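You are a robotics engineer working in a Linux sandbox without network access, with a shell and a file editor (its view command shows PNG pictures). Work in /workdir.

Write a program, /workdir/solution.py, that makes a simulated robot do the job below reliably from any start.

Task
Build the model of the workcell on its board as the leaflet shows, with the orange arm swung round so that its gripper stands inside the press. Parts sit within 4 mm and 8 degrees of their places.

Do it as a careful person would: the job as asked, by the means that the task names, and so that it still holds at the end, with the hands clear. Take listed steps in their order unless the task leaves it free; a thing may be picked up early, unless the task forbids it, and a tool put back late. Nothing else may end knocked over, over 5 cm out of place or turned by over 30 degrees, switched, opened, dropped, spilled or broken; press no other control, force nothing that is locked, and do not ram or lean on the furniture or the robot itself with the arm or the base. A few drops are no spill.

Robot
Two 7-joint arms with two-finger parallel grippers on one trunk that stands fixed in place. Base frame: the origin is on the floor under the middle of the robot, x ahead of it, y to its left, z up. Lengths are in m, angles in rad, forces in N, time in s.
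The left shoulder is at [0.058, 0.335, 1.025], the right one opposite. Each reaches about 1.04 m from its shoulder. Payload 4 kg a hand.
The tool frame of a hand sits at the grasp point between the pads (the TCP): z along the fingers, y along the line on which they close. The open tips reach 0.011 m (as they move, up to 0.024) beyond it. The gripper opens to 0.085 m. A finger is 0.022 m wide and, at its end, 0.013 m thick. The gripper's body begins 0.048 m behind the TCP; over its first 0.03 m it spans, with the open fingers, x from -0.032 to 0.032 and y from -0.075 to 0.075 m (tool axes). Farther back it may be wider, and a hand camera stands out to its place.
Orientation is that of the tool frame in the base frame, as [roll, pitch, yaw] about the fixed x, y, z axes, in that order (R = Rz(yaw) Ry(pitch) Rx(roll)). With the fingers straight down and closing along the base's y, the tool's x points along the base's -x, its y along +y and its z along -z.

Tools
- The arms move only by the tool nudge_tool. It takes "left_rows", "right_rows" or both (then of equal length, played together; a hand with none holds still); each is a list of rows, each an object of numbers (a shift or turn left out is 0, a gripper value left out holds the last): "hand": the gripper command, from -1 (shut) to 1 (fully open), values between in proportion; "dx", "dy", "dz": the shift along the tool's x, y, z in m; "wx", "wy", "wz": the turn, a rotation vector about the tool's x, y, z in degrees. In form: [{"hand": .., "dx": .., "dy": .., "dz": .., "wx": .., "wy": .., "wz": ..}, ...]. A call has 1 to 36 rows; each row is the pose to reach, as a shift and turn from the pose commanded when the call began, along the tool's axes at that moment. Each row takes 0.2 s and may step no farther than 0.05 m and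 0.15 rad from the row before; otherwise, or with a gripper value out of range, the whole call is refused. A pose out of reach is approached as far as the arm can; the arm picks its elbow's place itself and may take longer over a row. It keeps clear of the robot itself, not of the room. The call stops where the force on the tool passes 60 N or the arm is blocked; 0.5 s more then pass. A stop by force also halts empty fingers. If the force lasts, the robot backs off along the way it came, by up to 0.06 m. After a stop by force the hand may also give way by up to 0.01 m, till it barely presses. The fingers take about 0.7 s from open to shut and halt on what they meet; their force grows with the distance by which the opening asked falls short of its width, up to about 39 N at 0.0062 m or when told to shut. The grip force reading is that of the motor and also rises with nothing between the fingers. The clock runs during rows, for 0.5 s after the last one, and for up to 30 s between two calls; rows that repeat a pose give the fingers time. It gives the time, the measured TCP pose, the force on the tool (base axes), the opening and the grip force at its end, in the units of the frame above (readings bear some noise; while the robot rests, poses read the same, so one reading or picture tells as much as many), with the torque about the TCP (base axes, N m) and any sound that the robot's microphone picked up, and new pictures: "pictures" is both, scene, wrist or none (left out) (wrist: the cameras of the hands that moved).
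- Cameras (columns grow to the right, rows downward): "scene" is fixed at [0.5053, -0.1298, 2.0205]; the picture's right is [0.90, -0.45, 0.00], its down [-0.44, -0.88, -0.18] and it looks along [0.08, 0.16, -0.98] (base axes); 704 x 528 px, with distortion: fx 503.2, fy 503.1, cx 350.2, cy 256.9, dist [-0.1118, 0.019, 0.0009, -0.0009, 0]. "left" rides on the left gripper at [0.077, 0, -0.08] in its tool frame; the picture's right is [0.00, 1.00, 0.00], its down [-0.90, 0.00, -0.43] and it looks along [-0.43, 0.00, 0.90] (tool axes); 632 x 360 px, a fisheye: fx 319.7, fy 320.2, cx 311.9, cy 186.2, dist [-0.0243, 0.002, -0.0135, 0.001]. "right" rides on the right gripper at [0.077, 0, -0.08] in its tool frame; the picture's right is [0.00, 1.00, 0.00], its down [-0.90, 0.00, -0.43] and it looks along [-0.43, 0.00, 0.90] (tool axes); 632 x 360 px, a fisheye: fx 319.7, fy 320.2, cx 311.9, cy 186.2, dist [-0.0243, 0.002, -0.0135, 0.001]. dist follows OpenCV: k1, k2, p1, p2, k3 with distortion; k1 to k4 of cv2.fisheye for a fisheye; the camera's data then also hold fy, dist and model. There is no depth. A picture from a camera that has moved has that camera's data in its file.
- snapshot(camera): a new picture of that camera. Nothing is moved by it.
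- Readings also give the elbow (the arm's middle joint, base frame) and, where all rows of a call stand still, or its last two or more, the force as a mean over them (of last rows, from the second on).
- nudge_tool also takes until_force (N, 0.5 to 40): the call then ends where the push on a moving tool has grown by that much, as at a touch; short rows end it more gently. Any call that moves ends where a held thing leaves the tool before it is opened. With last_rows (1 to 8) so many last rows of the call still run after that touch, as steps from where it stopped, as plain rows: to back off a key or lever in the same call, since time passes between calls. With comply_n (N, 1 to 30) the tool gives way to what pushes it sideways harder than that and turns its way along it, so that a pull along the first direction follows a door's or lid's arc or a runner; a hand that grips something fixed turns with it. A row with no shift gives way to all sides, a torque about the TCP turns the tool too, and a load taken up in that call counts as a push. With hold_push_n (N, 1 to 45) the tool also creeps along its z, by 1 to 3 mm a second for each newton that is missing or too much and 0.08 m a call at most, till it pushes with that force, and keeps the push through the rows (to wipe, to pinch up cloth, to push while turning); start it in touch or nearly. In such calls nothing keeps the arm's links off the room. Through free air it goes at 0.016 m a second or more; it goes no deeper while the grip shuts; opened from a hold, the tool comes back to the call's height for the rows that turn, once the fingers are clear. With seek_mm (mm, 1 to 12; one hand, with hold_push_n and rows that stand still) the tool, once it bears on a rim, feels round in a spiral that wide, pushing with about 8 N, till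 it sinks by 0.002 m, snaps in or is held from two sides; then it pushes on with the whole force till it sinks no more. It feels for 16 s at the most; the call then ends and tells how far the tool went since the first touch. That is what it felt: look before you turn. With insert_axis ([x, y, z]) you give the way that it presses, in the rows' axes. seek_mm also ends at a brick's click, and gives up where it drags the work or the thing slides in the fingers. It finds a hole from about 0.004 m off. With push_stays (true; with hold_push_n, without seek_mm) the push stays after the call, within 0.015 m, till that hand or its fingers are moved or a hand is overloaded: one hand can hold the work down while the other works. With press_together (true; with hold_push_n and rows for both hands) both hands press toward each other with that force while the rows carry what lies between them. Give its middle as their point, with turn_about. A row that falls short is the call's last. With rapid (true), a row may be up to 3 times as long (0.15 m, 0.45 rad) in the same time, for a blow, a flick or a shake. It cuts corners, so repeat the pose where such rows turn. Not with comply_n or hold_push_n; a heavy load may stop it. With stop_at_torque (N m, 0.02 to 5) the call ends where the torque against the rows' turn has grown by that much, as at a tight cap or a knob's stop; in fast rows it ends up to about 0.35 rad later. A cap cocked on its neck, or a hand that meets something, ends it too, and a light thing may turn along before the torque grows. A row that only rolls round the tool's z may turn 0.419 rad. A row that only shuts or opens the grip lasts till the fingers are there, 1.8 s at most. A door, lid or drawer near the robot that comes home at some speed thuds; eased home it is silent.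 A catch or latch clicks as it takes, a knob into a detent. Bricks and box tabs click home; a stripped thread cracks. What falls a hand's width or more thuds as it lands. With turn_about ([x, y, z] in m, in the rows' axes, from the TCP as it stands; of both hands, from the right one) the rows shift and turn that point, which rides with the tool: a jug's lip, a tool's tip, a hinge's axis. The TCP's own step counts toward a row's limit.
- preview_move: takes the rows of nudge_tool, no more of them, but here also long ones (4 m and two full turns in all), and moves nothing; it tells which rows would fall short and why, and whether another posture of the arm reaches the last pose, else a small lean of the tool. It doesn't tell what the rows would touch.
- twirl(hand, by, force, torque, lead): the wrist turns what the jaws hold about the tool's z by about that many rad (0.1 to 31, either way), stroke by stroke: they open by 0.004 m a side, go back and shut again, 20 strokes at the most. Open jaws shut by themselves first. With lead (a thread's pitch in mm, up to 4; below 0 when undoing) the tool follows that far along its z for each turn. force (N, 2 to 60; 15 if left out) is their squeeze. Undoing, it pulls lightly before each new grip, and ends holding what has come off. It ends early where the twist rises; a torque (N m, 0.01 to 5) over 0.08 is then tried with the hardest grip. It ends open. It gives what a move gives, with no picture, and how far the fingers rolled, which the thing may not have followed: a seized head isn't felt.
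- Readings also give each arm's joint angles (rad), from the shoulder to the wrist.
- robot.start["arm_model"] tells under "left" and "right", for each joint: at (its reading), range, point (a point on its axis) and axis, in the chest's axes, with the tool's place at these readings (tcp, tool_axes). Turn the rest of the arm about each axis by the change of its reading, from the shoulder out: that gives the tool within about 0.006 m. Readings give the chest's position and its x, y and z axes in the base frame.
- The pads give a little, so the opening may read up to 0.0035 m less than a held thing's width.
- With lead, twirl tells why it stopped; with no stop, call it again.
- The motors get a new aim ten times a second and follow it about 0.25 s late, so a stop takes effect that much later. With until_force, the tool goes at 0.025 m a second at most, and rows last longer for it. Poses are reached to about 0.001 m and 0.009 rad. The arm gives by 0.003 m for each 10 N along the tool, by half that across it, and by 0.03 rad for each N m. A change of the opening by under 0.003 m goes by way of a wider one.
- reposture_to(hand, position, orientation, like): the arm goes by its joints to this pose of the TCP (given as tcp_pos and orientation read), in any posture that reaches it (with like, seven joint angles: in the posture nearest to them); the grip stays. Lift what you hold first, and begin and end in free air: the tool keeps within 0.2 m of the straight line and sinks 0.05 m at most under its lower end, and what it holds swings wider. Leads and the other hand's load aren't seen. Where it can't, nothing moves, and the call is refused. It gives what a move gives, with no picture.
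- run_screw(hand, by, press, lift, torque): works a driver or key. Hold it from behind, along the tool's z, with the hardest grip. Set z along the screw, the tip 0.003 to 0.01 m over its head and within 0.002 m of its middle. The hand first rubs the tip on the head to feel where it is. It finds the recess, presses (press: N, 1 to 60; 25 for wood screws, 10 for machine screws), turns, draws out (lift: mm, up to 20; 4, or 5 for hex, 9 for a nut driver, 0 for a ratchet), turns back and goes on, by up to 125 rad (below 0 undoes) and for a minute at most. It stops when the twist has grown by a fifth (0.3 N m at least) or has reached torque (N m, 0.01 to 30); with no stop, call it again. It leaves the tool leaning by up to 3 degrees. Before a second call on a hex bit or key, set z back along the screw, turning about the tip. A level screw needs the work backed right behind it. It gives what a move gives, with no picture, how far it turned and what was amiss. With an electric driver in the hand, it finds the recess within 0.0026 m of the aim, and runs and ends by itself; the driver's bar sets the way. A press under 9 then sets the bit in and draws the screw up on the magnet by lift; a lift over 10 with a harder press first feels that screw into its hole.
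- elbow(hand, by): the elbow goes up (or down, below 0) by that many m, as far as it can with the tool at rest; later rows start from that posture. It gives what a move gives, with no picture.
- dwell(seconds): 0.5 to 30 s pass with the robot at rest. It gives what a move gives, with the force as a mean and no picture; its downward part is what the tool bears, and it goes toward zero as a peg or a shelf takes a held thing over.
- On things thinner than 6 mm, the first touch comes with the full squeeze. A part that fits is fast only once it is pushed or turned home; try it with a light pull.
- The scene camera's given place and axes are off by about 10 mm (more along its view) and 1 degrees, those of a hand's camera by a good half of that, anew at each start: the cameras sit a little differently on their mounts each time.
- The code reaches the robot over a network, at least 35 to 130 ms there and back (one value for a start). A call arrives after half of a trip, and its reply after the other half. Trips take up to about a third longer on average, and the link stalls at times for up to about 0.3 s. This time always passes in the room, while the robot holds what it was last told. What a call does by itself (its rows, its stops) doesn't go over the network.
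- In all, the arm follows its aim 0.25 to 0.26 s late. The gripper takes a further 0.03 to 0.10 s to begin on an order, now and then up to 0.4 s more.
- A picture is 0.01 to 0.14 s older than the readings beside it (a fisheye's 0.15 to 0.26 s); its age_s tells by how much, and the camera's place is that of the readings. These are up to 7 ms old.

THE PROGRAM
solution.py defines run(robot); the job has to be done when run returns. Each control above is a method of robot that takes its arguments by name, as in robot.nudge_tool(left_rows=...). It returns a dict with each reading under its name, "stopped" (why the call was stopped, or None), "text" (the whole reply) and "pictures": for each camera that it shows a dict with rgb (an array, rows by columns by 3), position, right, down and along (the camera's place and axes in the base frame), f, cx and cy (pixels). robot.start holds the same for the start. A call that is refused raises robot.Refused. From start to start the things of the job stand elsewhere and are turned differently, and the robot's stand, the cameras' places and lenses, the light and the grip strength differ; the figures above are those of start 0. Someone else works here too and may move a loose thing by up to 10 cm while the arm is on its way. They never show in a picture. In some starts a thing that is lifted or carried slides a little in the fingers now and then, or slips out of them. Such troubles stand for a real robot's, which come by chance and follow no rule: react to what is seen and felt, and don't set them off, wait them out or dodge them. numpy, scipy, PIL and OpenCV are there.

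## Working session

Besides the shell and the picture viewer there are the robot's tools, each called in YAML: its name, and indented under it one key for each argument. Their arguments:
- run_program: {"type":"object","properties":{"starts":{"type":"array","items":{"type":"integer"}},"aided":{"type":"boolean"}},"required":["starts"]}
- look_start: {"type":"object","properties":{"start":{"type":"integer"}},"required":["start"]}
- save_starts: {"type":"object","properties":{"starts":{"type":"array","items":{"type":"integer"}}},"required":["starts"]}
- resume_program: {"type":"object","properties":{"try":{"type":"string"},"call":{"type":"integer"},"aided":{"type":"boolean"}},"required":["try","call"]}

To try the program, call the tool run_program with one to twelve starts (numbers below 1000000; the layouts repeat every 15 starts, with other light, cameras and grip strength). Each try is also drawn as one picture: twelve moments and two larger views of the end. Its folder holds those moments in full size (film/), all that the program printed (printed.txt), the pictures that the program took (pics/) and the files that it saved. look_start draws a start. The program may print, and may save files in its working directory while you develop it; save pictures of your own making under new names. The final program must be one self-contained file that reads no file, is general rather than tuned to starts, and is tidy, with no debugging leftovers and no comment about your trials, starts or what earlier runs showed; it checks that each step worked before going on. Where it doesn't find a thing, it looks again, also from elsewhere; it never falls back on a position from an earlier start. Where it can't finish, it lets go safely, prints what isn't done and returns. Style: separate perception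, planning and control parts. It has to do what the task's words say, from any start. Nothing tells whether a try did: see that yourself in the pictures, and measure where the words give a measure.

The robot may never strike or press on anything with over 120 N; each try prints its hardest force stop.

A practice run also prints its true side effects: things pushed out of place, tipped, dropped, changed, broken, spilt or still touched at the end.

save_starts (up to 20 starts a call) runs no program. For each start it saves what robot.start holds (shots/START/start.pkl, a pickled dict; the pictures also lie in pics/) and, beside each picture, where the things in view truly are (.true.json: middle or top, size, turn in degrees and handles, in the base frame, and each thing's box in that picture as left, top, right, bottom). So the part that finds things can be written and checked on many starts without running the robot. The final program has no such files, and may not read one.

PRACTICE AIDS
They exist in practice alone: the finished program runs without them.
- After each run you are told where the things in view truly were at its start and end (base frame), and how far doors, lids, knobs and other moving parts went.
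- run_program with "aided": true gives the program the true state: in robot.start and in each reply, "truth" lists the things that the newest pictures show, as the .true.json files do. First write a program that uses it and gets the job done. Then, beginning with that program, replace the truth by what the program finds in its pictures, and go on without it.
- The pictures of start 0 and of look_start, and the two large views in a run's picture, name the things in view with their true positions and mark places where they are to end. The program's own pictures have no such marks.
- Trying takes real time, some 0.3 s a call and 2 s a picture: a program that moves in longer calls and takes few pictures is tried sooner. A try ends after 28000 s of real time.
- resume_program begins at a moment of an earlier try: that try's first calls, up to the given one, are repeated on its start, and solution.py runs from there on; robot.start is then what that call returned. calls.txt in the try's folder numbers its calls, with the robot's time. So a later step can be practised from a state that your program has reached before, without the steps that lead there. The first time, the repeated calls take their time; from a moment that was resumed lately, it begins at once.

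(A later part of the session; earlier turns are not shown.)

```bash
cd /workdir && cat src/20_see.py src/25_search.py
```

```text
# ======================================================================================
# Perception
# ======================================================================================

BEVEL = 0.9 * MM


def log_colours(rgb):
    return np.log(rgb + 6) @ np.array([[0, 1, 0], [1, -1, -1], [0, 0, 1]], np.float32)


class View:
    """One picture of a hand's fisheye camera, with the poses of tool and camera and the bench's colour in it."""

    def __init__(self, picture, tool, gap, pose, wood):
        self.rgb = np.asarray(picture["rgb"])
        self.focal = np.array([picture["f"], picture.get("fy", picture["f"])])
        self.centre = np.array([picture["cx"], picture["cy"]])
        self.bend = np.asarray(picture["dist"], float)
        self.tool, self.gap, self.pose, self.wood = tool, gap, pose, wood
        self.smooth = cv2.GaussianBlur(self.rgb.astype(np.float32), (0, 0), 0.6)
        self.soft = cv2.GaussianBlur(self.smooth, (0, 0), 0.8)
        self.free, self.likenesses = self._unblocked(), {}

    def project(self, points, pose=None):
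        local = apply(inverse(self.pose if pose is None else pose), points)
        side = np.hypot(local[..., 0], local[..., 1]) + 1e-12
        angle = np.minimum(np.arctan2(side, local[..., 2]), 1.3)
        square = angle ** 2
        k1, k2, k3, k4 = self.bend[:4]
        scale = angle * (1 + square * (k1 + square * (k2 + square * (k3 + square * k4)))) / side
        return local[..., :2] * scale[..., None] * self.focal + self.centre

    def _unblocked(self):
        """The pixels that show the room: neither the fingers nor the dark corners."""
        height, width = self.rgb.shape[:2]
        free = np.zeros((height, width), np.uint8)
        cv2.circle(free, tuple(int(c) for c in self.centre), int(self.focal[0] * 0.98), 1, -1)
        free[:4], free[-4:], free[:, :4], free[:, -4:] = 0, 0, 0, 0
        for low, high in hand_boxes(self.gap)[:8]:
            corners = np.array(list(itertools.product(*[np.linspace(a, b, 4) for a, b in zip(low, high)])))
            outline = cv2.convexHull(self.project(apply(self.tool, corners)).round().astype(np.int32))
            cv2.fillConvexPoly(free, outline, 0)
            cv2.polylines(free, [outline], True, 0, 5)
        return free.astype(bool)

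    def colours(self, points):
        """The colours that the picture shows at some points, in the terms of COLOURS."""
        return log_colours(self.lookup(self.smooth, self.project(points)))

    def likeness(self, material):
        """From 0 to 1, how much each pixel looks like the material."""
        if material not in self.likenesses:
            low, high = np.transpose(COLOURS[material])
            colours = log_colours(self.smooth) - self.wood
            excess = (colours - np.clip(colours, low, high)) / [0.15, 0.04, 0.05]
            self.likenesses[material] = np.exp(-0.5 * (excess ** 2).sum(2)).astype(np.float32)
        return self.likenesses[material]

    @staticmethod
    def lookup(image, pixels):
        columns = np.clip(pixels[..., 0] + 0.5, 0, image.shape[1] - 1).astype(int)
        return image[np.clip(pixels[..., 1] + 0.5, 0, image.shape[0] - 1).astype(int), columns]

    def hidden(self, points, others):
        """Which points lie behind the fingers or other things, or outside the picture."""
        hidden = ~self.lookup(self.free, self.project(points))
        rays = points - self.pose[:3, 3]
        for shape, pose in others:
            hidden |= shape.cast(pose, self.pose[:3, 3], unit(rays))[0] < np.linalg.norm(rays, axis=1) - MM
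        return hidden


class Edges:
    """Points on edges as a view should show them, each with the direction across its edge in the picture."""

    def __init__(self, view, points, sideways, trust, rise=0):
        self.view, self.points, self.sideways, self.trust = view, points, sideways, trust
        self.rise, self.pixels = rise * np.ones(len(points)), view.project(points)
        along = view.project(points + np.cross(sideways, unit(points - view.pose[:3, 3])) * 0.1 * MM) - self.pixels
        self.across = unit(along[:, ::-1] * [-1, 1])
        self.across *= np.sign(((view.project(points + sideways * 0.1 * MM) - self.pixels) * self.across).sum(1))[:, None]

    def match(self, reach):
        """How far across each point the picture has its edge (pixels), and a weight for that."""
        steps = np.arange(-reach - 1, reach + 1.01, 0.5)
        if not len(self.points):
            return np.zeros(0), np.zeros(0)
        along = self.across[:, ::-1] * [1, -1]
        line = self.pixels[:, None] + self.across[:, None] * steps[:, None]
        profile = 0
        for side in (-1, 0, 1):
            spots = (line + side * along[:, None]).astype(np.float32)
            profile = profile + cv2.remap(self.view.smooth, spots[..., 0], spots[..., 1], cv2.INTER_CUBIC) / 3
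        slope = profile[:, 2:] - profile[:, :-2]
        strength = np.sqrt((slope ** 2).mean(2)) * (slope[..., 2] * self.rise[:, None] >= 0)
        before, here, after = strength[:, :-2], strength[:, 1:-1], strength[:, 2:]
        merit = np.where((here >= before) & (here > after), here, 0) * np.exp(-0.5 * (steps[2:-2] / reach) ** 2)
        rows, best = np.arange(len(merit)), merit.argmax(1)
        before, here, after = before[rows, best], here[rows, best], after[rows, best]
        offset = steps[2:-2][best] + 0.25 * (after - before) / np.maximum(2 * here - before - after, 1e-6)
        weight = np.clip((here - 2.5) / 8, 0, 1) * (merit[rows, best] > 0) * self.trust
        return np.where(weight > 0, offset, 0), weight

    def motion(self, pivot):
        """Pixels across the edges for each unit of shift, and of turn about the pivot."""
        shift = np.stack([((self.view.project(self.points + 1e-5 * axis) - self.pixels) * self.across).sum(1)
                          for axis in np.eye(3)], axis=1) / 1e-5
        return np.c_[shift, np.cross(self.points - pivot, shift)]


def edges_of(view, shape, pose, others=(), lone=True):
    """The edges of a shape that a view should show; if lone, only those with no other edge close beside them."""
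    eye, points = view.pose[:3, 3], apply(pose, shape.edge_points)
    keep = view.lookup(view.free, view.project(points))
    points, tangents = points[keep], shape.edge_tangents[keep] @ pose[:3, :3].T
    reach, rays = np.linalg.norm(points - eye, axis=1), unit(points - eye)
    sideways = np.cross(rays, tangents)
    good, sideways = np.linalg.norm(sideways, axis=1) > 0.3, unit(sideways)
    probes = unit(rays + sideways * (np.array([-2.4, -0.4, 0.4, 2.4]) / view.focal[0])[:, None, None])
    distance, normal, material, smooth = [
        values.reshape(4, len(points), *values.shape[1:]) for values in shape.cast(pose, eye, probes.reshape(-1, 3))]
    distance = np.minimum(distance, 9.0)

    def differ(a, b):
        bent = (normal[a] * normal[b]).sum(1) < np.where(smooth[a] & smooth[b], 0.3, 0.9)
        spot = probes[b] * distance[b, :, None] - probes[a] * distance[a, :, None]
        apart = np.abs((spot * normal[a]).sum(1)) > 3 * MM
        return (material[a] != material[b]) | ((material[a] != NOTHING) & (bent | apart))

    good &= differ(1, 2) & (np.abs(np.minimum(distance[1], distance[2]) - reach) < 1.5 * MM)
    if lone:
        good &= ~differ(0, 1) & ~differ(2, 3)
    for side in (-4, 4):
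        good[good] = ~view.hidden(points[good] + sideways[good] * (side * reach[good] / view.focal[0])[:, None], others)
    # Edges are rounded and lit from above, so the line between a top and a side shows a little down the side.
    crease = (np.abs(distance[1:3] - reach) < 3 * MM).all(0) & (((normal[2] - normal[1]) * sideways).sum(1) > 0.2)
    upper = np.where(normal[1][:, 2:] > normal[2][:, 2:], normal[1], normal[2])
    points = points - BEVEL * upper * (crease * np.abs(normal[1][:, 2] - normal[2][:, 2]))[:, None]
    rise = RISES[material[1], material[2]]
    return Edges(view, points[good], sideways[good], np.where(crease, 0.5, 1.0)[good], rise[good])


def solve(rows, offsets, weights, stiffness, pull, scale):
    """Robust least squares with a prior. Gives the step and its information matrix."""
    step = np.zeros(rows.shape[1])
    for width in (3, 2, 1.4, 1, 1, 1):
        trust = weights / (1 + ((offsets - rows @ step) / (scale * width)) ** 2) ** 2 / (2 * scale) ** 2
        information = rows.T @ (rows * trust[:, None]) + stiffness
        step = np.linalg.solve(information, rows.T @ (offsets * trust) + stiffness @ pull)
    return step, information


def slack(shift, turn, axes=np.eye(3)):
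    """The stiffness of a prior with these spreads (mm, degrees) along and about the given axes."""
    stiffness = np.zeros((6, 6))
    stiffness[:3, :3] = axes @ np.diag(1 / (np.ones(3) * shift * MM) ** 2) @ axes.T
    stiffness[3:, 3:] = axes @ np.diag(1 / np.radians(np.ones(3) * turn) ** 2) @ axes.T
    return stiffness


class Fit:
    """A fitted pose, which of its edge points were found in place, and the pose's spread."""

    def __init__(self, pose, found, information):
        self.pose, self.found, self.count = pose, found, len(found)
        self.support, self.evidence = found.sum() / max(self.count, 1), 2 * found.sum() - self.count
        self.spread = np.sqrt(np.diag(np.linalg.inv(information)))


def fit_edges(edges_at, pose, stiffness, reaches):
    """Moves a pose till its edges, which a function lists view by view, lie on those in the pictures."""
    expected = pose
    for reach in reaches:
        by_view = edges_at(pose)
        offsets, weights = np.hstack([edges.match(reach) for edges in by_view])
        rows = np.vstack([edges.motion(pose[:3, 3]) for edges in by_view])
        scale = reach / 4 + 0.3 * (len(by_view) > 1)
        step, information = solve(rows, offsets, weights, stiffness, step_between(pose, expected), scale)
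        pose = moved(pose, step, pose[:3, 3])
    return Fit(pose, (np.abs(offsets - rows @ step) < 0.3 + scale) & (weights > 0.1), information)


def fit_pose(views, shape, pose, stiffness, others=(), reaches=(5, 3, 2, 2)):
    return fit_edges(lambda now: [edges_of(view, shape, now, others) for view in views], pose, stiffness, reaches)


def colour_share(views, shape, pose, others=()):
    """How well the pictures show the shape's colours where it would be, from 0 to 1."""
    some = slice(None, None, 1 + len(shape.face_points) // 1000)
    points, normals = apply(pose, shape.face_points[some]), shape.face_normals[some] @ pose[:3, :3].T
    values = [np.zeros(1)]
    for view in views:
        eye = view.pose[:3, 3]
        rays = unit(points - eye)
        seen = np.flatnonzero((normals * rays).sum(1) < -0.25)
        seen = seen[shape.cast(pose, eye, rays[seen])[0] > np.linalg.norm(points[seen] - eye, axis=1) - MM]
        seen = seen[~view.hidden(points[seen], others)]
        pixels, materials = view.project(points[seen]), shape.face_materials[some][seen]
        values += [view.lookup(view.likeness(material), pixels[materials == material]) for material in set(materials)]
    return np.concatenate(values).mean()


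class Stencil:
    """A shape as it looks from straight above: its edges, and spots on its top faces."""

    def __init__(self, shape, rest, ceiling=np.inf):
        self.rest = rest
        eye = apply(rest, shape.middle) + 5 * UP

        def tops(points):
            rays = unit(points - eye)
            distance, _, material, _ = shape.cast(rest, eye, rays)
            return eye[2] + rays[:, 2] * np.minimum(distance, 9.0), material

        points = apply(rest, shape.edge_points)
        across = np.cross(UP, shape.edge_tangents @ rest[:3, :3].T)
        level = np.linalg.norm(across, axis=1) > 0.5
        points, across = points[level], unit(across[level])
        (left, one), (right, other) = tops(points + across * MM), tops(points - across * MM)
        keep = (np.abs(np.maximum(left, right) - points[:, 2]) < 2 * MM) & (points[:, 2] < ceiling)
        keep &= (np.abs(left - right) > 3 * MM) | (one != other)
        keep = self._some(np.flatnonzero(keep), 70)
        self.edges, self.bearings = points[keep], np.arctan2(across[keep, 1], across[keep, 0])
        points = apply(rest, shape.face_points)
        keep = points[:, 2] < ceiling
        for aside in np.array([(1, 0, 0), (-1, 0, 0), (0, 1, 0), (0, -1, 0)]) * 1.2 * MM:
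            height, material = tops(points + aside)
            keep &= (np.abs(height - points[:, 2]) < 2.5 * MM) & (material == shape.face_materials)
        keep = self._some(np.flatnonzero(keep), 40)
        self.spots, self.materials = points[keep], shape.face_materials[keep]
        self.radius = np.linalg.norm(self.edges[:, :2], axis=1).max()

    @staticmethod
    def _some(rows, count):
        return np.random.default_rng(0).permutation(rows)[:count]


@functools.cache
def stencils(kind):
    """One stencil for each way in which a kind of thing can lie, upright first."""
    if kind in ("board", "leaflet"):
        return [Stencil(SHAPES[kind], np.eye(4), ceiling=0.13)]
    return [Stencil(SHAPES[kind], rest) for rest in SHAPES[kind].rests]


class Relief:
    """What some views show on level planes over a patch of the table, for sliding stencils across."""

    STOREY, MESH = 4 * MM, 6

    def __init__(self, views, low, high, margin, cell=2 * MM):
        self.views, self.cell, self.border, self.layers = views, cell, int(margin / cell) + 2, {}
        self.low, self.size = np.asarray(low), ((np.asarray(high) - low) / cell).astype(int) + 1
        meshes = np.indices((self.size + 2 * self.border) // self.MESH + 1).transpose(1, 2, 0)
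        self.nodes = self.low + cell * ((meshes + 0.5) * self.MESH - 0.5 - self.border)

    def _pixels(self, view, height):
        """Where a view shows the cells at a height; worked out at the nodes of a coarser mesh."""
        pixels = view.project(np.dstack([self.nodes, np.full(self.nodes.shape[:2], height)]))
        return cv2.resize(pixels.astype(np.float32), None, fx=self.MESH, fy=self.MESH)

    def layer(self, height, material=None):
        """The mean over the views of how much a plane looks like a material, or else of its edges' directions."""
        key = (round(height / self.STOREY), material)
        if key not in self.layers:
            total, count = 0, 0
            for view in self.views:
                pixels = self._pixels(view, key[0] * self.STOREY)
                seen = cv2.remap(view.free.astype(np.float32), pixels, None, cv2.INTER_NEAREST)
                if material is None:
                    flat = cv2.remap(view.soft, pixels, None, cv2.INTER_LINEAR)
                    dx, dy = [cv2.Sobel(flat, cv2.CV_32F, *order, scale=0.25) for order in ((0, 1), (1, 0))]
                    xx, yy, xy = [(a * b).mean(2) for a, b in ((dx, dx), (dy, dy), (dx, dy))]
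                    value = np.stack([xx - yy, 2 * xy]) / (xx + yy + 12 ** 2)
                else:
                    value = cv2.remap(view.likeness(material), pixels, None, cv2.INTER_LINEAR)[None]
                total, count = total + value * seen, count + seen
            mean = (total / np.maximum(count, min(1.5, len(self.views)))).astype(np.float32)
            self.layers[key] = [cv2.GaussianBlur(plane, (0, 0), 0.8) for plane in mean]
        return self.layers[key]

    def _scores(self, stencil, pose, colour):
        terms = []
        for point, bearing in zip(apply(pose, stencil.edges), 2 * (stencil.bearings + np.radians(yaw_of(pose)))):
            terms += [(point, plane, share / len(stencil.edges))
                      for plane, share in zip(self.layer(point[2]), (np.cos(bearing), np.sin(bearing)))]
        for point, material in zip(apply(pose, stencil.spots), stencil.materials if colour else ()):
            terms.append((point, self.layer(point[2], material)[0], colour / len(stencil.spots)))
        scores = np.zeros(self.size, np.float32)
        for point, plane, weight in terms:
            i, j = np.round(point[:2] / self.cell).astype(int) + self.border
            cv2.scaleAdd(plane[i:i + self.size[0], j:j + self.size[1]], float(weight), scores, scores)
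        return scores

    def search(self, stencil, heights, yaws, colour=0.0):
        """Yields (score, pose) for a stencil that stands at one of the heights, the best place first."""
        poses = [frame((0, 0, height), yaw) for height in heights for yaw in yaws]
        best, which = np.full(self.size, -np.inf, np.float32), np.zeros(self.size, int)
        for number, pose in enumerate(poses):
            scores = self._scores(stencil, pose, colour)
            which[scores > best], best = number, np.maximum(best, scores)
        peaks = np.argwhere(best == maximum_filter(best, 7))
        for i, j in peaks[np.argsort(-best[tuple(peaks.T)])[:100]]:
            place = [*(self.low + self.cell * np.array([i, j])), 0]
            yield best[i, j], shifted(poses[which[i, j]], place) @ stencil.rest


def find_board(view, guess=None):
    """The board's pose as one view has it, near a guess or anywhere on the bench; None if it is not there."""
    stencil = stencils("board")[0]
    if guess is None:
        relief = Relief([view], *BENCH[:, :2], stencil.radius, 5 * MM)
        _, guess = next(relief.search(stencil, np.arange(*BENCH[:, 2], 0.016), np.arange(0, 360, 3)))
    relief = Relief([view], guess[:2, 3] - 0.04, guess[:2, 3] + 0.04, stencil.radius, 3 * MM)
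    _, pose = next(relief.search(stencil, guess[2, 3] + np.arange(-3, 4) * 0.008, yaw_of(guess) + np.arange(-3, 4)))
    fit = fit_pose([view], SHAPES["board"], pose, slack(10, 2), reaches=(8, 6, 4, 3, 2, 2))
    return fit if fit.support > 0.6 and fit.count > 120 else None


def wood_colour(views, board):
    """The colour that a camera gives to the bench around the board."""
    spots = np.mgrid[-0.4:0.4:0.01, -0.3:0.3:0.01, :1].reshape(3, -1).T
    spots = apply(board, spots[SHAPES["board"].depth(spots) > 0.02] - BOARD_THICKNESS * MM * UP)
    spots = spots[spots[:, 0] > apply(board, SHAPES["board"].corners)[:, 0].min()]
    return np.median(np.vstack([view.colours(spots[~view.hidden(spots, ())]) for view in views]), axis=0)


def calibrate(sightings, mounts):
    """The board's pose and the cameras' places on the hands that agree best with (side, view, fit) sightings."""
    sides, first = list(mounts), sightings[0][2].pose

    def unpack(x):
        return (frame(first[:3, 3] + x[:3], yaw_of(first) + np.degrees(x[3])),
                {side: mounts[side] @ frame(part[:3], rotation=spin(part[3:]))
                 for side, part in zip(sides, x[4:].reshape(-1, 6))})

    def errors(x):
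        board, found = unpack(x)
        rows = [x[4:] / np.tile([8, 8, 8, 15, 15, 15], len(sides)) / MM]
        for side, view, fit in sightings:
            step = step_between(view.tool @ found[side] @ inverse(view.pose) @ fit.pose, board)
            rows.append(step / np.hypot(np.array([0.7, 0.7, 0.6, 2, 2, 1.7]) * MM, 3 * fit.spread))
        return np.concatenate(rows)

    return unpack(least_squares(errors, np.zeros(4 + 6 * len(sides)), loss="soft_l1", f_scale=2, x_scale=MM).x)
```

```bash
cd /workdir && cat src/28_scene.py
```

```text
def like(name, pose, other):
    """Of the poses that come to the same for a symmetric part, the one whose turn is nearest to another's."""
    period = PERIODS[kind_of(name)]
    return pose @ frame(yaw=period * np.round(wrap(yaw_of(other) - yaw_of(pose)) / period))


def best_views(views, shape, pose, others, count):
    """The views that show most of a shape, and from nearest."""
    points = apply(pose, shape.face_points[::20])
    return sorted(views, key=lambda view: np.linalg.norm(view.pose[:3, 3] - points.mean(0))
                  + view.hidden(points, others).mean())[:count]


def locate(view, shape, pose, holder, others):
    """The pose of a part that another hand holds, which may sag or have turned in that hand's grip."""
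    turns = [np.zeros(3), *np.radians(5) * np.vstack([np.eye(3), -np.eye(3)])]
    starts = [moved(pose, np.r_[0, 0, 0, holder[:3, :3] @ turn], holder[:3, 3]) for turn in turns]
    fits = [fit_pose([view], shape, start, slack(1.5, 1.5), others, (10, 6, 4, 2, 2)) for start in starts]
    best = max(fits, key=lambda fit: fit.support - 0.08 * (fit is not fits[0]))
    return best.pose if best.support > 0.45 else pose


class Scene:
    """What is known of the bench: the poses of the board and of the things that have been found."""

    def __init__(self, board):
        self.poses, self.fitted, self.held, self.spots = {"board": board}, set(), None, []
        self.table, self.board_seen = board[2, 3] - BOARD_THICKNESS * MM, board

    def things(self, *left_out):
        """Shapes and poses of the things that can hide others."""
        return [(shape_of(name), pose) for name, pose in self.poses.items() if name not in ("board", *left_out)]

    def outward(self):
        """The level direction from the press to the pedestal. The orange arm points against it."""
        return unit((self.poses["pedestal"] - self.poses["press"])[:3, 3] * [1, 1, 0])

    def goal(self, name):
        """Where a part belongs on the part that bears it."""
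        joint = JOINTS[name]
        goal = self.poses[joint.base] @ frame(np.array(joint.place) * MM)
        if name in SAGS:
            x, y, _ = self.outward()
            goal = turned(goal, np.degrees(np.arctan2(y, x)) - yaw_of(goal), goal[:3, 3])
        return goal

    def nearest_goal(self, name, pose):
        return like(name, self.goal(name), pose)

    def on_board(self, points):
        board = SHAPES["board"]
        return (np.abs(apply(inverse(self.poses["board"]), points)[..., :2]) < board.high[:2]).all(-1)

    def settled(self, name, pose):
        """The pose in which a part rests on the table or the board, if there is one close to the given pose."""
        shape = shape_of(name)
        rest = max(shape.rests, key=lambda rest: rest[2, :3] @ pose[2, :3])
        tilt = np.cross(pose[:3, :3] @ rest[2, :3], UP)
        level = moved(pose, np.r_[0, 0, 0, tilt], apply(pose, shape.middle))
        lowest = apply(level, shape.corners)[:, 2].min()
        rise = min(self.table - lowest, self.poses["board"][2, 3] - lowest, key=abs)
        return shifted(level, UP * rise) if np.linalg.norm(tilt) < 0.06 and abs(rise) < 4 * MM else pose

    def _has_room(self, name, pose):
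        """Whether a thing could be there: on the board or beside it, and not inside another thing."""
        points = apply(pose, shape_of(name).face_points[::5])
        feet = points[points[:, 2] < points[:, 2].min() + 5 * MM]
        if abs(self.on_board(feet).mean() - (feet[:, 2].min() > self.table + 4 * MM)) > 0.45:
            return False
        if "leaflet" in self.poses and name != "leaflet":
            local, leaflet = apply(inverse(self.poses["leaflet"]), feet.mean(0)), SHAPES["leaflet"]
            if abs(local[0]) < leaflet.high[0] and local[1] > leaflet.low[1]:
                return False
        return all((shape.depth(apply(inverse(other), points)) < 2 * MM).mean() < 0.2
                   for shape, other in self.things(name)
                   if np.linalg.norm(apply(other, shape.middle) - points.mean(0)) < shape.radius + 0.1)

    def find(self, name, relief, fallen=False):
        """Searches a patch for a thing that stands on the table, or else that lies anyhow on table or board."""
        kind, shape, others = kind_of(name), shape_of(name), self.things(name)
        guesses = []
        for number, stencil in enumerate(stencils(kind)[:None if fallen else 1]):
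            yaws = np.arange(0, 360 if number else PERIODS[kind], np.clip(np.degrees(4 * MM / stencil.radius), 3, 10))
            for level in [self.table] + [self.poses["board"][2, 3]] * fallen:
                found = relief.search(stencil, [level], yaws, colour=0.7)
                guesses += itertools.islice((guess for guess in found if self._has_room(name, guess[1])), 3)
        found = []
        for score, pose in sorted(guesses, key=lambda guess: -guess[0])[:10]:
            views = best_views(relief.views, shape, pose, (), 4)
            stiffness = slack([4, 4, 3], [4, 4, 6]) if fallen else slack([4, 4, 0.3], [0.05, 0.05, 6])
            fit = fit_pose(views, shape, pose, stiffness, others, (4, 3, 2, 2))
            merit = fit.support * min(1, 0.3 + colour_share(views, shape, fit.pose, others)) * min(1, fit.count / 100)
            if merit > (0.3 if kind == "leaflet" else 0.5):
                found.append((score + merit * (kind != "leaflet"), fit))
        if found:
            place = apply(max(found, key=lambda entry: entry[0])[1].pose, shape.middle)
            rivals = [fit for _, fit in found if np.linalg.norm(apply(fit.pose, shape.middle) - place) < 0.015]
            pose = max(rivals, key=lambda fit: fit.evidence).pose
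            self.poses[name] = like(name, self.settled(name, pose), self.poses["board"])
        return bool(found)

    def at_goal(self, name, place):
        """Whether a place is so near to a part's goal that the part may have got in there."""
        ready = JOINTS[name].base in (*self.fitted, "board") and (name not in SAGS or "press" in self.poses)
        return ready and np.linalg.norm(self.goal(name)[:2, 3] - place[:2]) < 0.03 + shape_of(name).radius

    def find_all(self, views):
        """Searches the whole bench for the things that are still missing. Gives the names of those not found."""
        if "leaflet" not in self.poses:
            self.find("leaflet", Relief(views, BENCH[0, :2], BENCH[1, :2] + [0.1, 0], 0.25, 4 * MM))
        relief = Relief(views, *BENCH[:, :2], 0.11)
        missing = [name for name in JOINTS if name not in self.poses and not self.find(name, relief)]
        self.spots = self.spots or [np.r_[apply(pose, shape.middle)[:2], self.table] for shape, pose in self.things("leaflet")]
        fences = ["right fence", "left fence"]
        if all(name in self.poses and name not in self.fitted for name in fences):
            self.poses.update(zip(fences, sorted((self.poses[name] for name in fences), key=lambda pose: pose[1, 3])))
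        return missing

    def steady(self, view, load=()):
        """Corrects a view's pose by where it shows the board, which is loose and may have been pushed a little."""
        board, others, fits = self.poses["board"], self.things() + list(load), []
        for x, y in sorted(itertools.product(range(-8, 9, 4), repeat=2), key=np.linalg.norm):
            start = shifted(self.board_seen, [x * MM, y * MM, 0])
            fits.append(fit_pose([view], SHAPES["board"], start, slack(1.8, [0.2, 0.2, 0.4]), others, (6, 4, 2, 2)))
            if fits[-1].support > 0.84 or fits[-1].count < 60:
                break
        fit = max(fits, key=lambda fit: fit.support)
        if fit.support > 0.5 and fit.count > 60:
            view.pose = board @ inverse(fit.pose) @ view.pose
            if np.linalg.norm((fit.pose - self.board_seen)[:2, 3]) > 3.5 * MM and fit.count > 200:
                self.board_seen = frame([*fit.pose[:2, 3], board[2, 3]], yaw_of(fit.pose))

    def catch_up(self):
        """Moves the board, and all that is on it, to where it was last seen."""
        motion = self.board_seen @ inverse(self.poses["board"])
        riders = [name for name, pose in self.poses.items() if self.on_board(pose[:3, 3])]
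        self.poses.update({name: motion @ self.poses[name] for name in riders})

    def refit(self, name, views, stiffness, reaches, load=()):
        return fit_pose(views, shape_of(name), self.poses[name], stiffness, self.things(name) + list(load), reaches)

    def check(self, name, views, load=()):
        """Measures a part at its goal, where it may also sit high or askew. True if it is well seated."""
        shape, joint, others = shape_of(name), JOINTS[name], self.things(name) + list(load)
        seat = self.nearest_goal(name, self.poses.pop(name, self.poses["board"]))
        self.fitted.discard(name)
        seat = seat @ SAGS.get(name, np.eye(4))
        stiffness = slack([1.5, 1.5, 1], [0.5, 1, 2], seat[:3, :3]) if name in SAGS else slack([1.5, 1.5, 0.5], [0.2, 0.2, 2])
        best = fit_pose(views, shape, seat, stiffness, others, (6, 4, 2, 2))
        if best.support < 0.85:
            starts = [seat @ frame(UP * joint.depth * MM)]
            for axis, corner in itertools.product((0, 1), (shape.low, shape.high)):
                edge = np.eye(3)[axis] * corner[axis]
                tilt = np.cross(UP, unit(edge)) * min(joint.depth * MM / (shape.high - shape.low)[axis], 0.25)
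                starts += [seat @ moved(np.eye(4), np.r_[unit(edge) * -slip * MM, tilt * share], edge)
                           for slip, share in ((0, 0.5), (0, 1), (5, 1), (8, 1.4))]
            fits = [fit_pose(views, shape, start, slack(3, 2.5), others, (8, 5, 3, 2, 2)) for start in starts]
            askew = max(fits, key=lambda fit: fit.found.sum())
            if askew.support > best.support + 0.15 / np.sqrt(len(views)) and askew.count > 0.7 * best.count:
                best = askew
        if best.support > 0.4 and best.support * colour_share(views, shape, best.pose, others) > 0.27:
            self.poses[name], step = best.pose, step_between(seat, best.pose)
            if np.linalg.norm(step[:3]) < 3.2 * MM and np.linalg.norm(step[3:]) < np.radians(5):
                self.fitted.add(name)
        return name in self.fitted

    def unsettled(self, views):
        """The fitted parts that the views do not show where they were. A part that bears a good one is good."""
        names, bearers = [], set()
        for name in [name for name in reversed(JOINTS) if name in self.fitted]:
            shape, pose, others = shape_of(name), self.poses[name], self.things(name)
            fit = fit_pose(best_views(views, shape, pose, others, 3), shape, pose, slack(1, 1), others, (4, 2, 2))
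            if name in bearers or fit.support > 0.45 or fit.count < 50:
                bearers.add(JOINTS[name].base)
            else:
                names.insert(0, name)
        return names

    def gone(self, view, load=()):
        """The loose parts that the view should show well, but does not."""
        names = []
        for name in set(self.poses) & set(JOINTS) - self.fitted:
            points = apply(self.poses[name], shape_of(name).face_points[::20])
            others = self.things(name) + list(load)
            if np.linalg.norm(points.mean(0) - view.pose[:3, 3]) < 0.35 and view.hidden(points, others).mean() < 0.4:
                fit = self.refit(name, [view], slack([2, 2, 0.5], [0.1, 0.1, 2]), (5, 3, 2), load)
                colour = colour_share([view], shape_of(name), fit.pose, others)
                if fit.count > 20 and fit.support < 0.4 and colour < 0.3:
                    names.append(name)
        return names


class Load:
    """A part between the fingers, kept as its pose in the frame of the hand's camera.

    The edges in the first picture serve as marks, by which later pictures show whether the part has slid."""

    def __init__(self, name, view, expected, stiffness, others):
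        self.name, self.shape = name, shape_of(name)
        along = unit(np.cross(UP, view.tool[:3, 1]))
        fits = [fit_pose([view], self.shape, shifted(expected, along * shift * MM), stiffness, others)
                for shift in (0, -2, 2, -4, 4, -7, 7, -10, 10)]
        best = max(fits, key=lambda fit: fit.support - 25 * abs((fit.pose - expected)[:3, 3] @ along))
        self.place, self.support = inverse(view.pose) @ best.pose, best.support
        edges = edges_of(view, self.shape, best.pose, others, lone=False)
        offsets, weights = edges.match(2)
        ranges = np.linalg.norm(edges.points - view.pose[:3, 3], axis=1)
        marks = edges.points + edges.sideways * (offsets * ranges / view.focal[0])[:, None]
        keep = weights > 0.25
        self.marks = apply(inverse(best.pose), marks[keep])
        self.sideways, self.telling = edges.sideways[keep] @ best.pose[:3, :3], np.abs(edges.across[keep, 1]) > 0.5

    def seen_from(self, camera):
        return camera @ self.place

    def shows_peg(self, view):
        """Whether a peg fills the part's socket. Past a peg that has missed, the orange arm shows through it."""
        pose = self.seen_from(view.pose)
        hole = apply(pose, [(x * MM, y * MM, 0) for x in range(-3, 4) for y in (-2, 0, 2)])
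        rim = apply(pose, [(x * MM, y * MM, self.shape.high[2]) for x in (-7, 7) for y in (-3, 0, 3)])
        hole = hole[~view.hidden(hole, [(self.shape, pose)])]
        return len(hole) > 0 and view.colours(hole)[:, 1].mean() < view.colours(rim)[:, 1].mean() + 0.05

    def _slides(self, view, xs, zs, turns):
        """Poses that the part may have slid to, and the stiffness of a fit that lets it slide."""
        pose, axes = self.seen_from(view.pose), view.tool[:3, :3]
        starts = [moved(pose, np.r_[axes @ [x * MM, 0, z * MM], axes[:, 1] * np.radians(turn)], view.tool[:3, 3])
                  for x, z, turn in itertools.product(xs, zs, turns)]
        return starts, slack([3, 0.3, 3], [0.3, 3, 0.3], axes)

    def follow(self, view):
        """Takes note if the part has slid or turned between the pads. False if the marks do not show any more."""
        def marks_at(pose):
            return [Edges(view, apply(pose, self.marks), self.sideways @ pose[:3, :3].T, 1.0)]

        kept = fit_edges(marks_at, self.seen_from(view.pose), slack(0.15, 0.1), (2, 2))
        if kept.found[self.telling].mean() > 0.75:
            return True
        starts, stiffness = self._slides(view, (0, -5, 5), (0, 4, 8, 12), (0, -4, 4, -8, 8, -13, 13, -19, 19))
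        slid = max((fit_edges(marks_at, start, stiffness, (8, 5, 3, 2, 2)) for start in starts),
                   key=lambda fit: fit.found.sum() - 100 * np.linalg.norm((fit.pose - kept.pose)[:3, 3]))
        if slid.found.sum() > kept.found.sum() + 0.2 * self.telling.sum() + 3:
            self.place = inverse(view.pose) @ slid.pose
        return max(kept.support, slid.support) > 0.4

    def follow_from_aside(self, view, aside, others):
        """The same for a flat part, which its own hand sees edge-on, by a view from the other hand."""
        starts, stiffness = self._slides(view, (0,), (0, 6, 12), (0, -6, 6, -13, 13, -20, 20))
        best = fit_pose([aside], self.shape, starts[0], stiffness, others, (3, 2, 2))
        if best.support < 0.7:
            fits = [fit_pose([aside], self.shape, start, stiffness, others, (8, 5, 3, 2, 2)) for start in starts]
            best = max([best, *fits], key=lambda fit: fit.found.sum())
        if best.support > 0.4:
            self.place = inverse(view.pose) @ best.pose
        return best.support > 0.4
```

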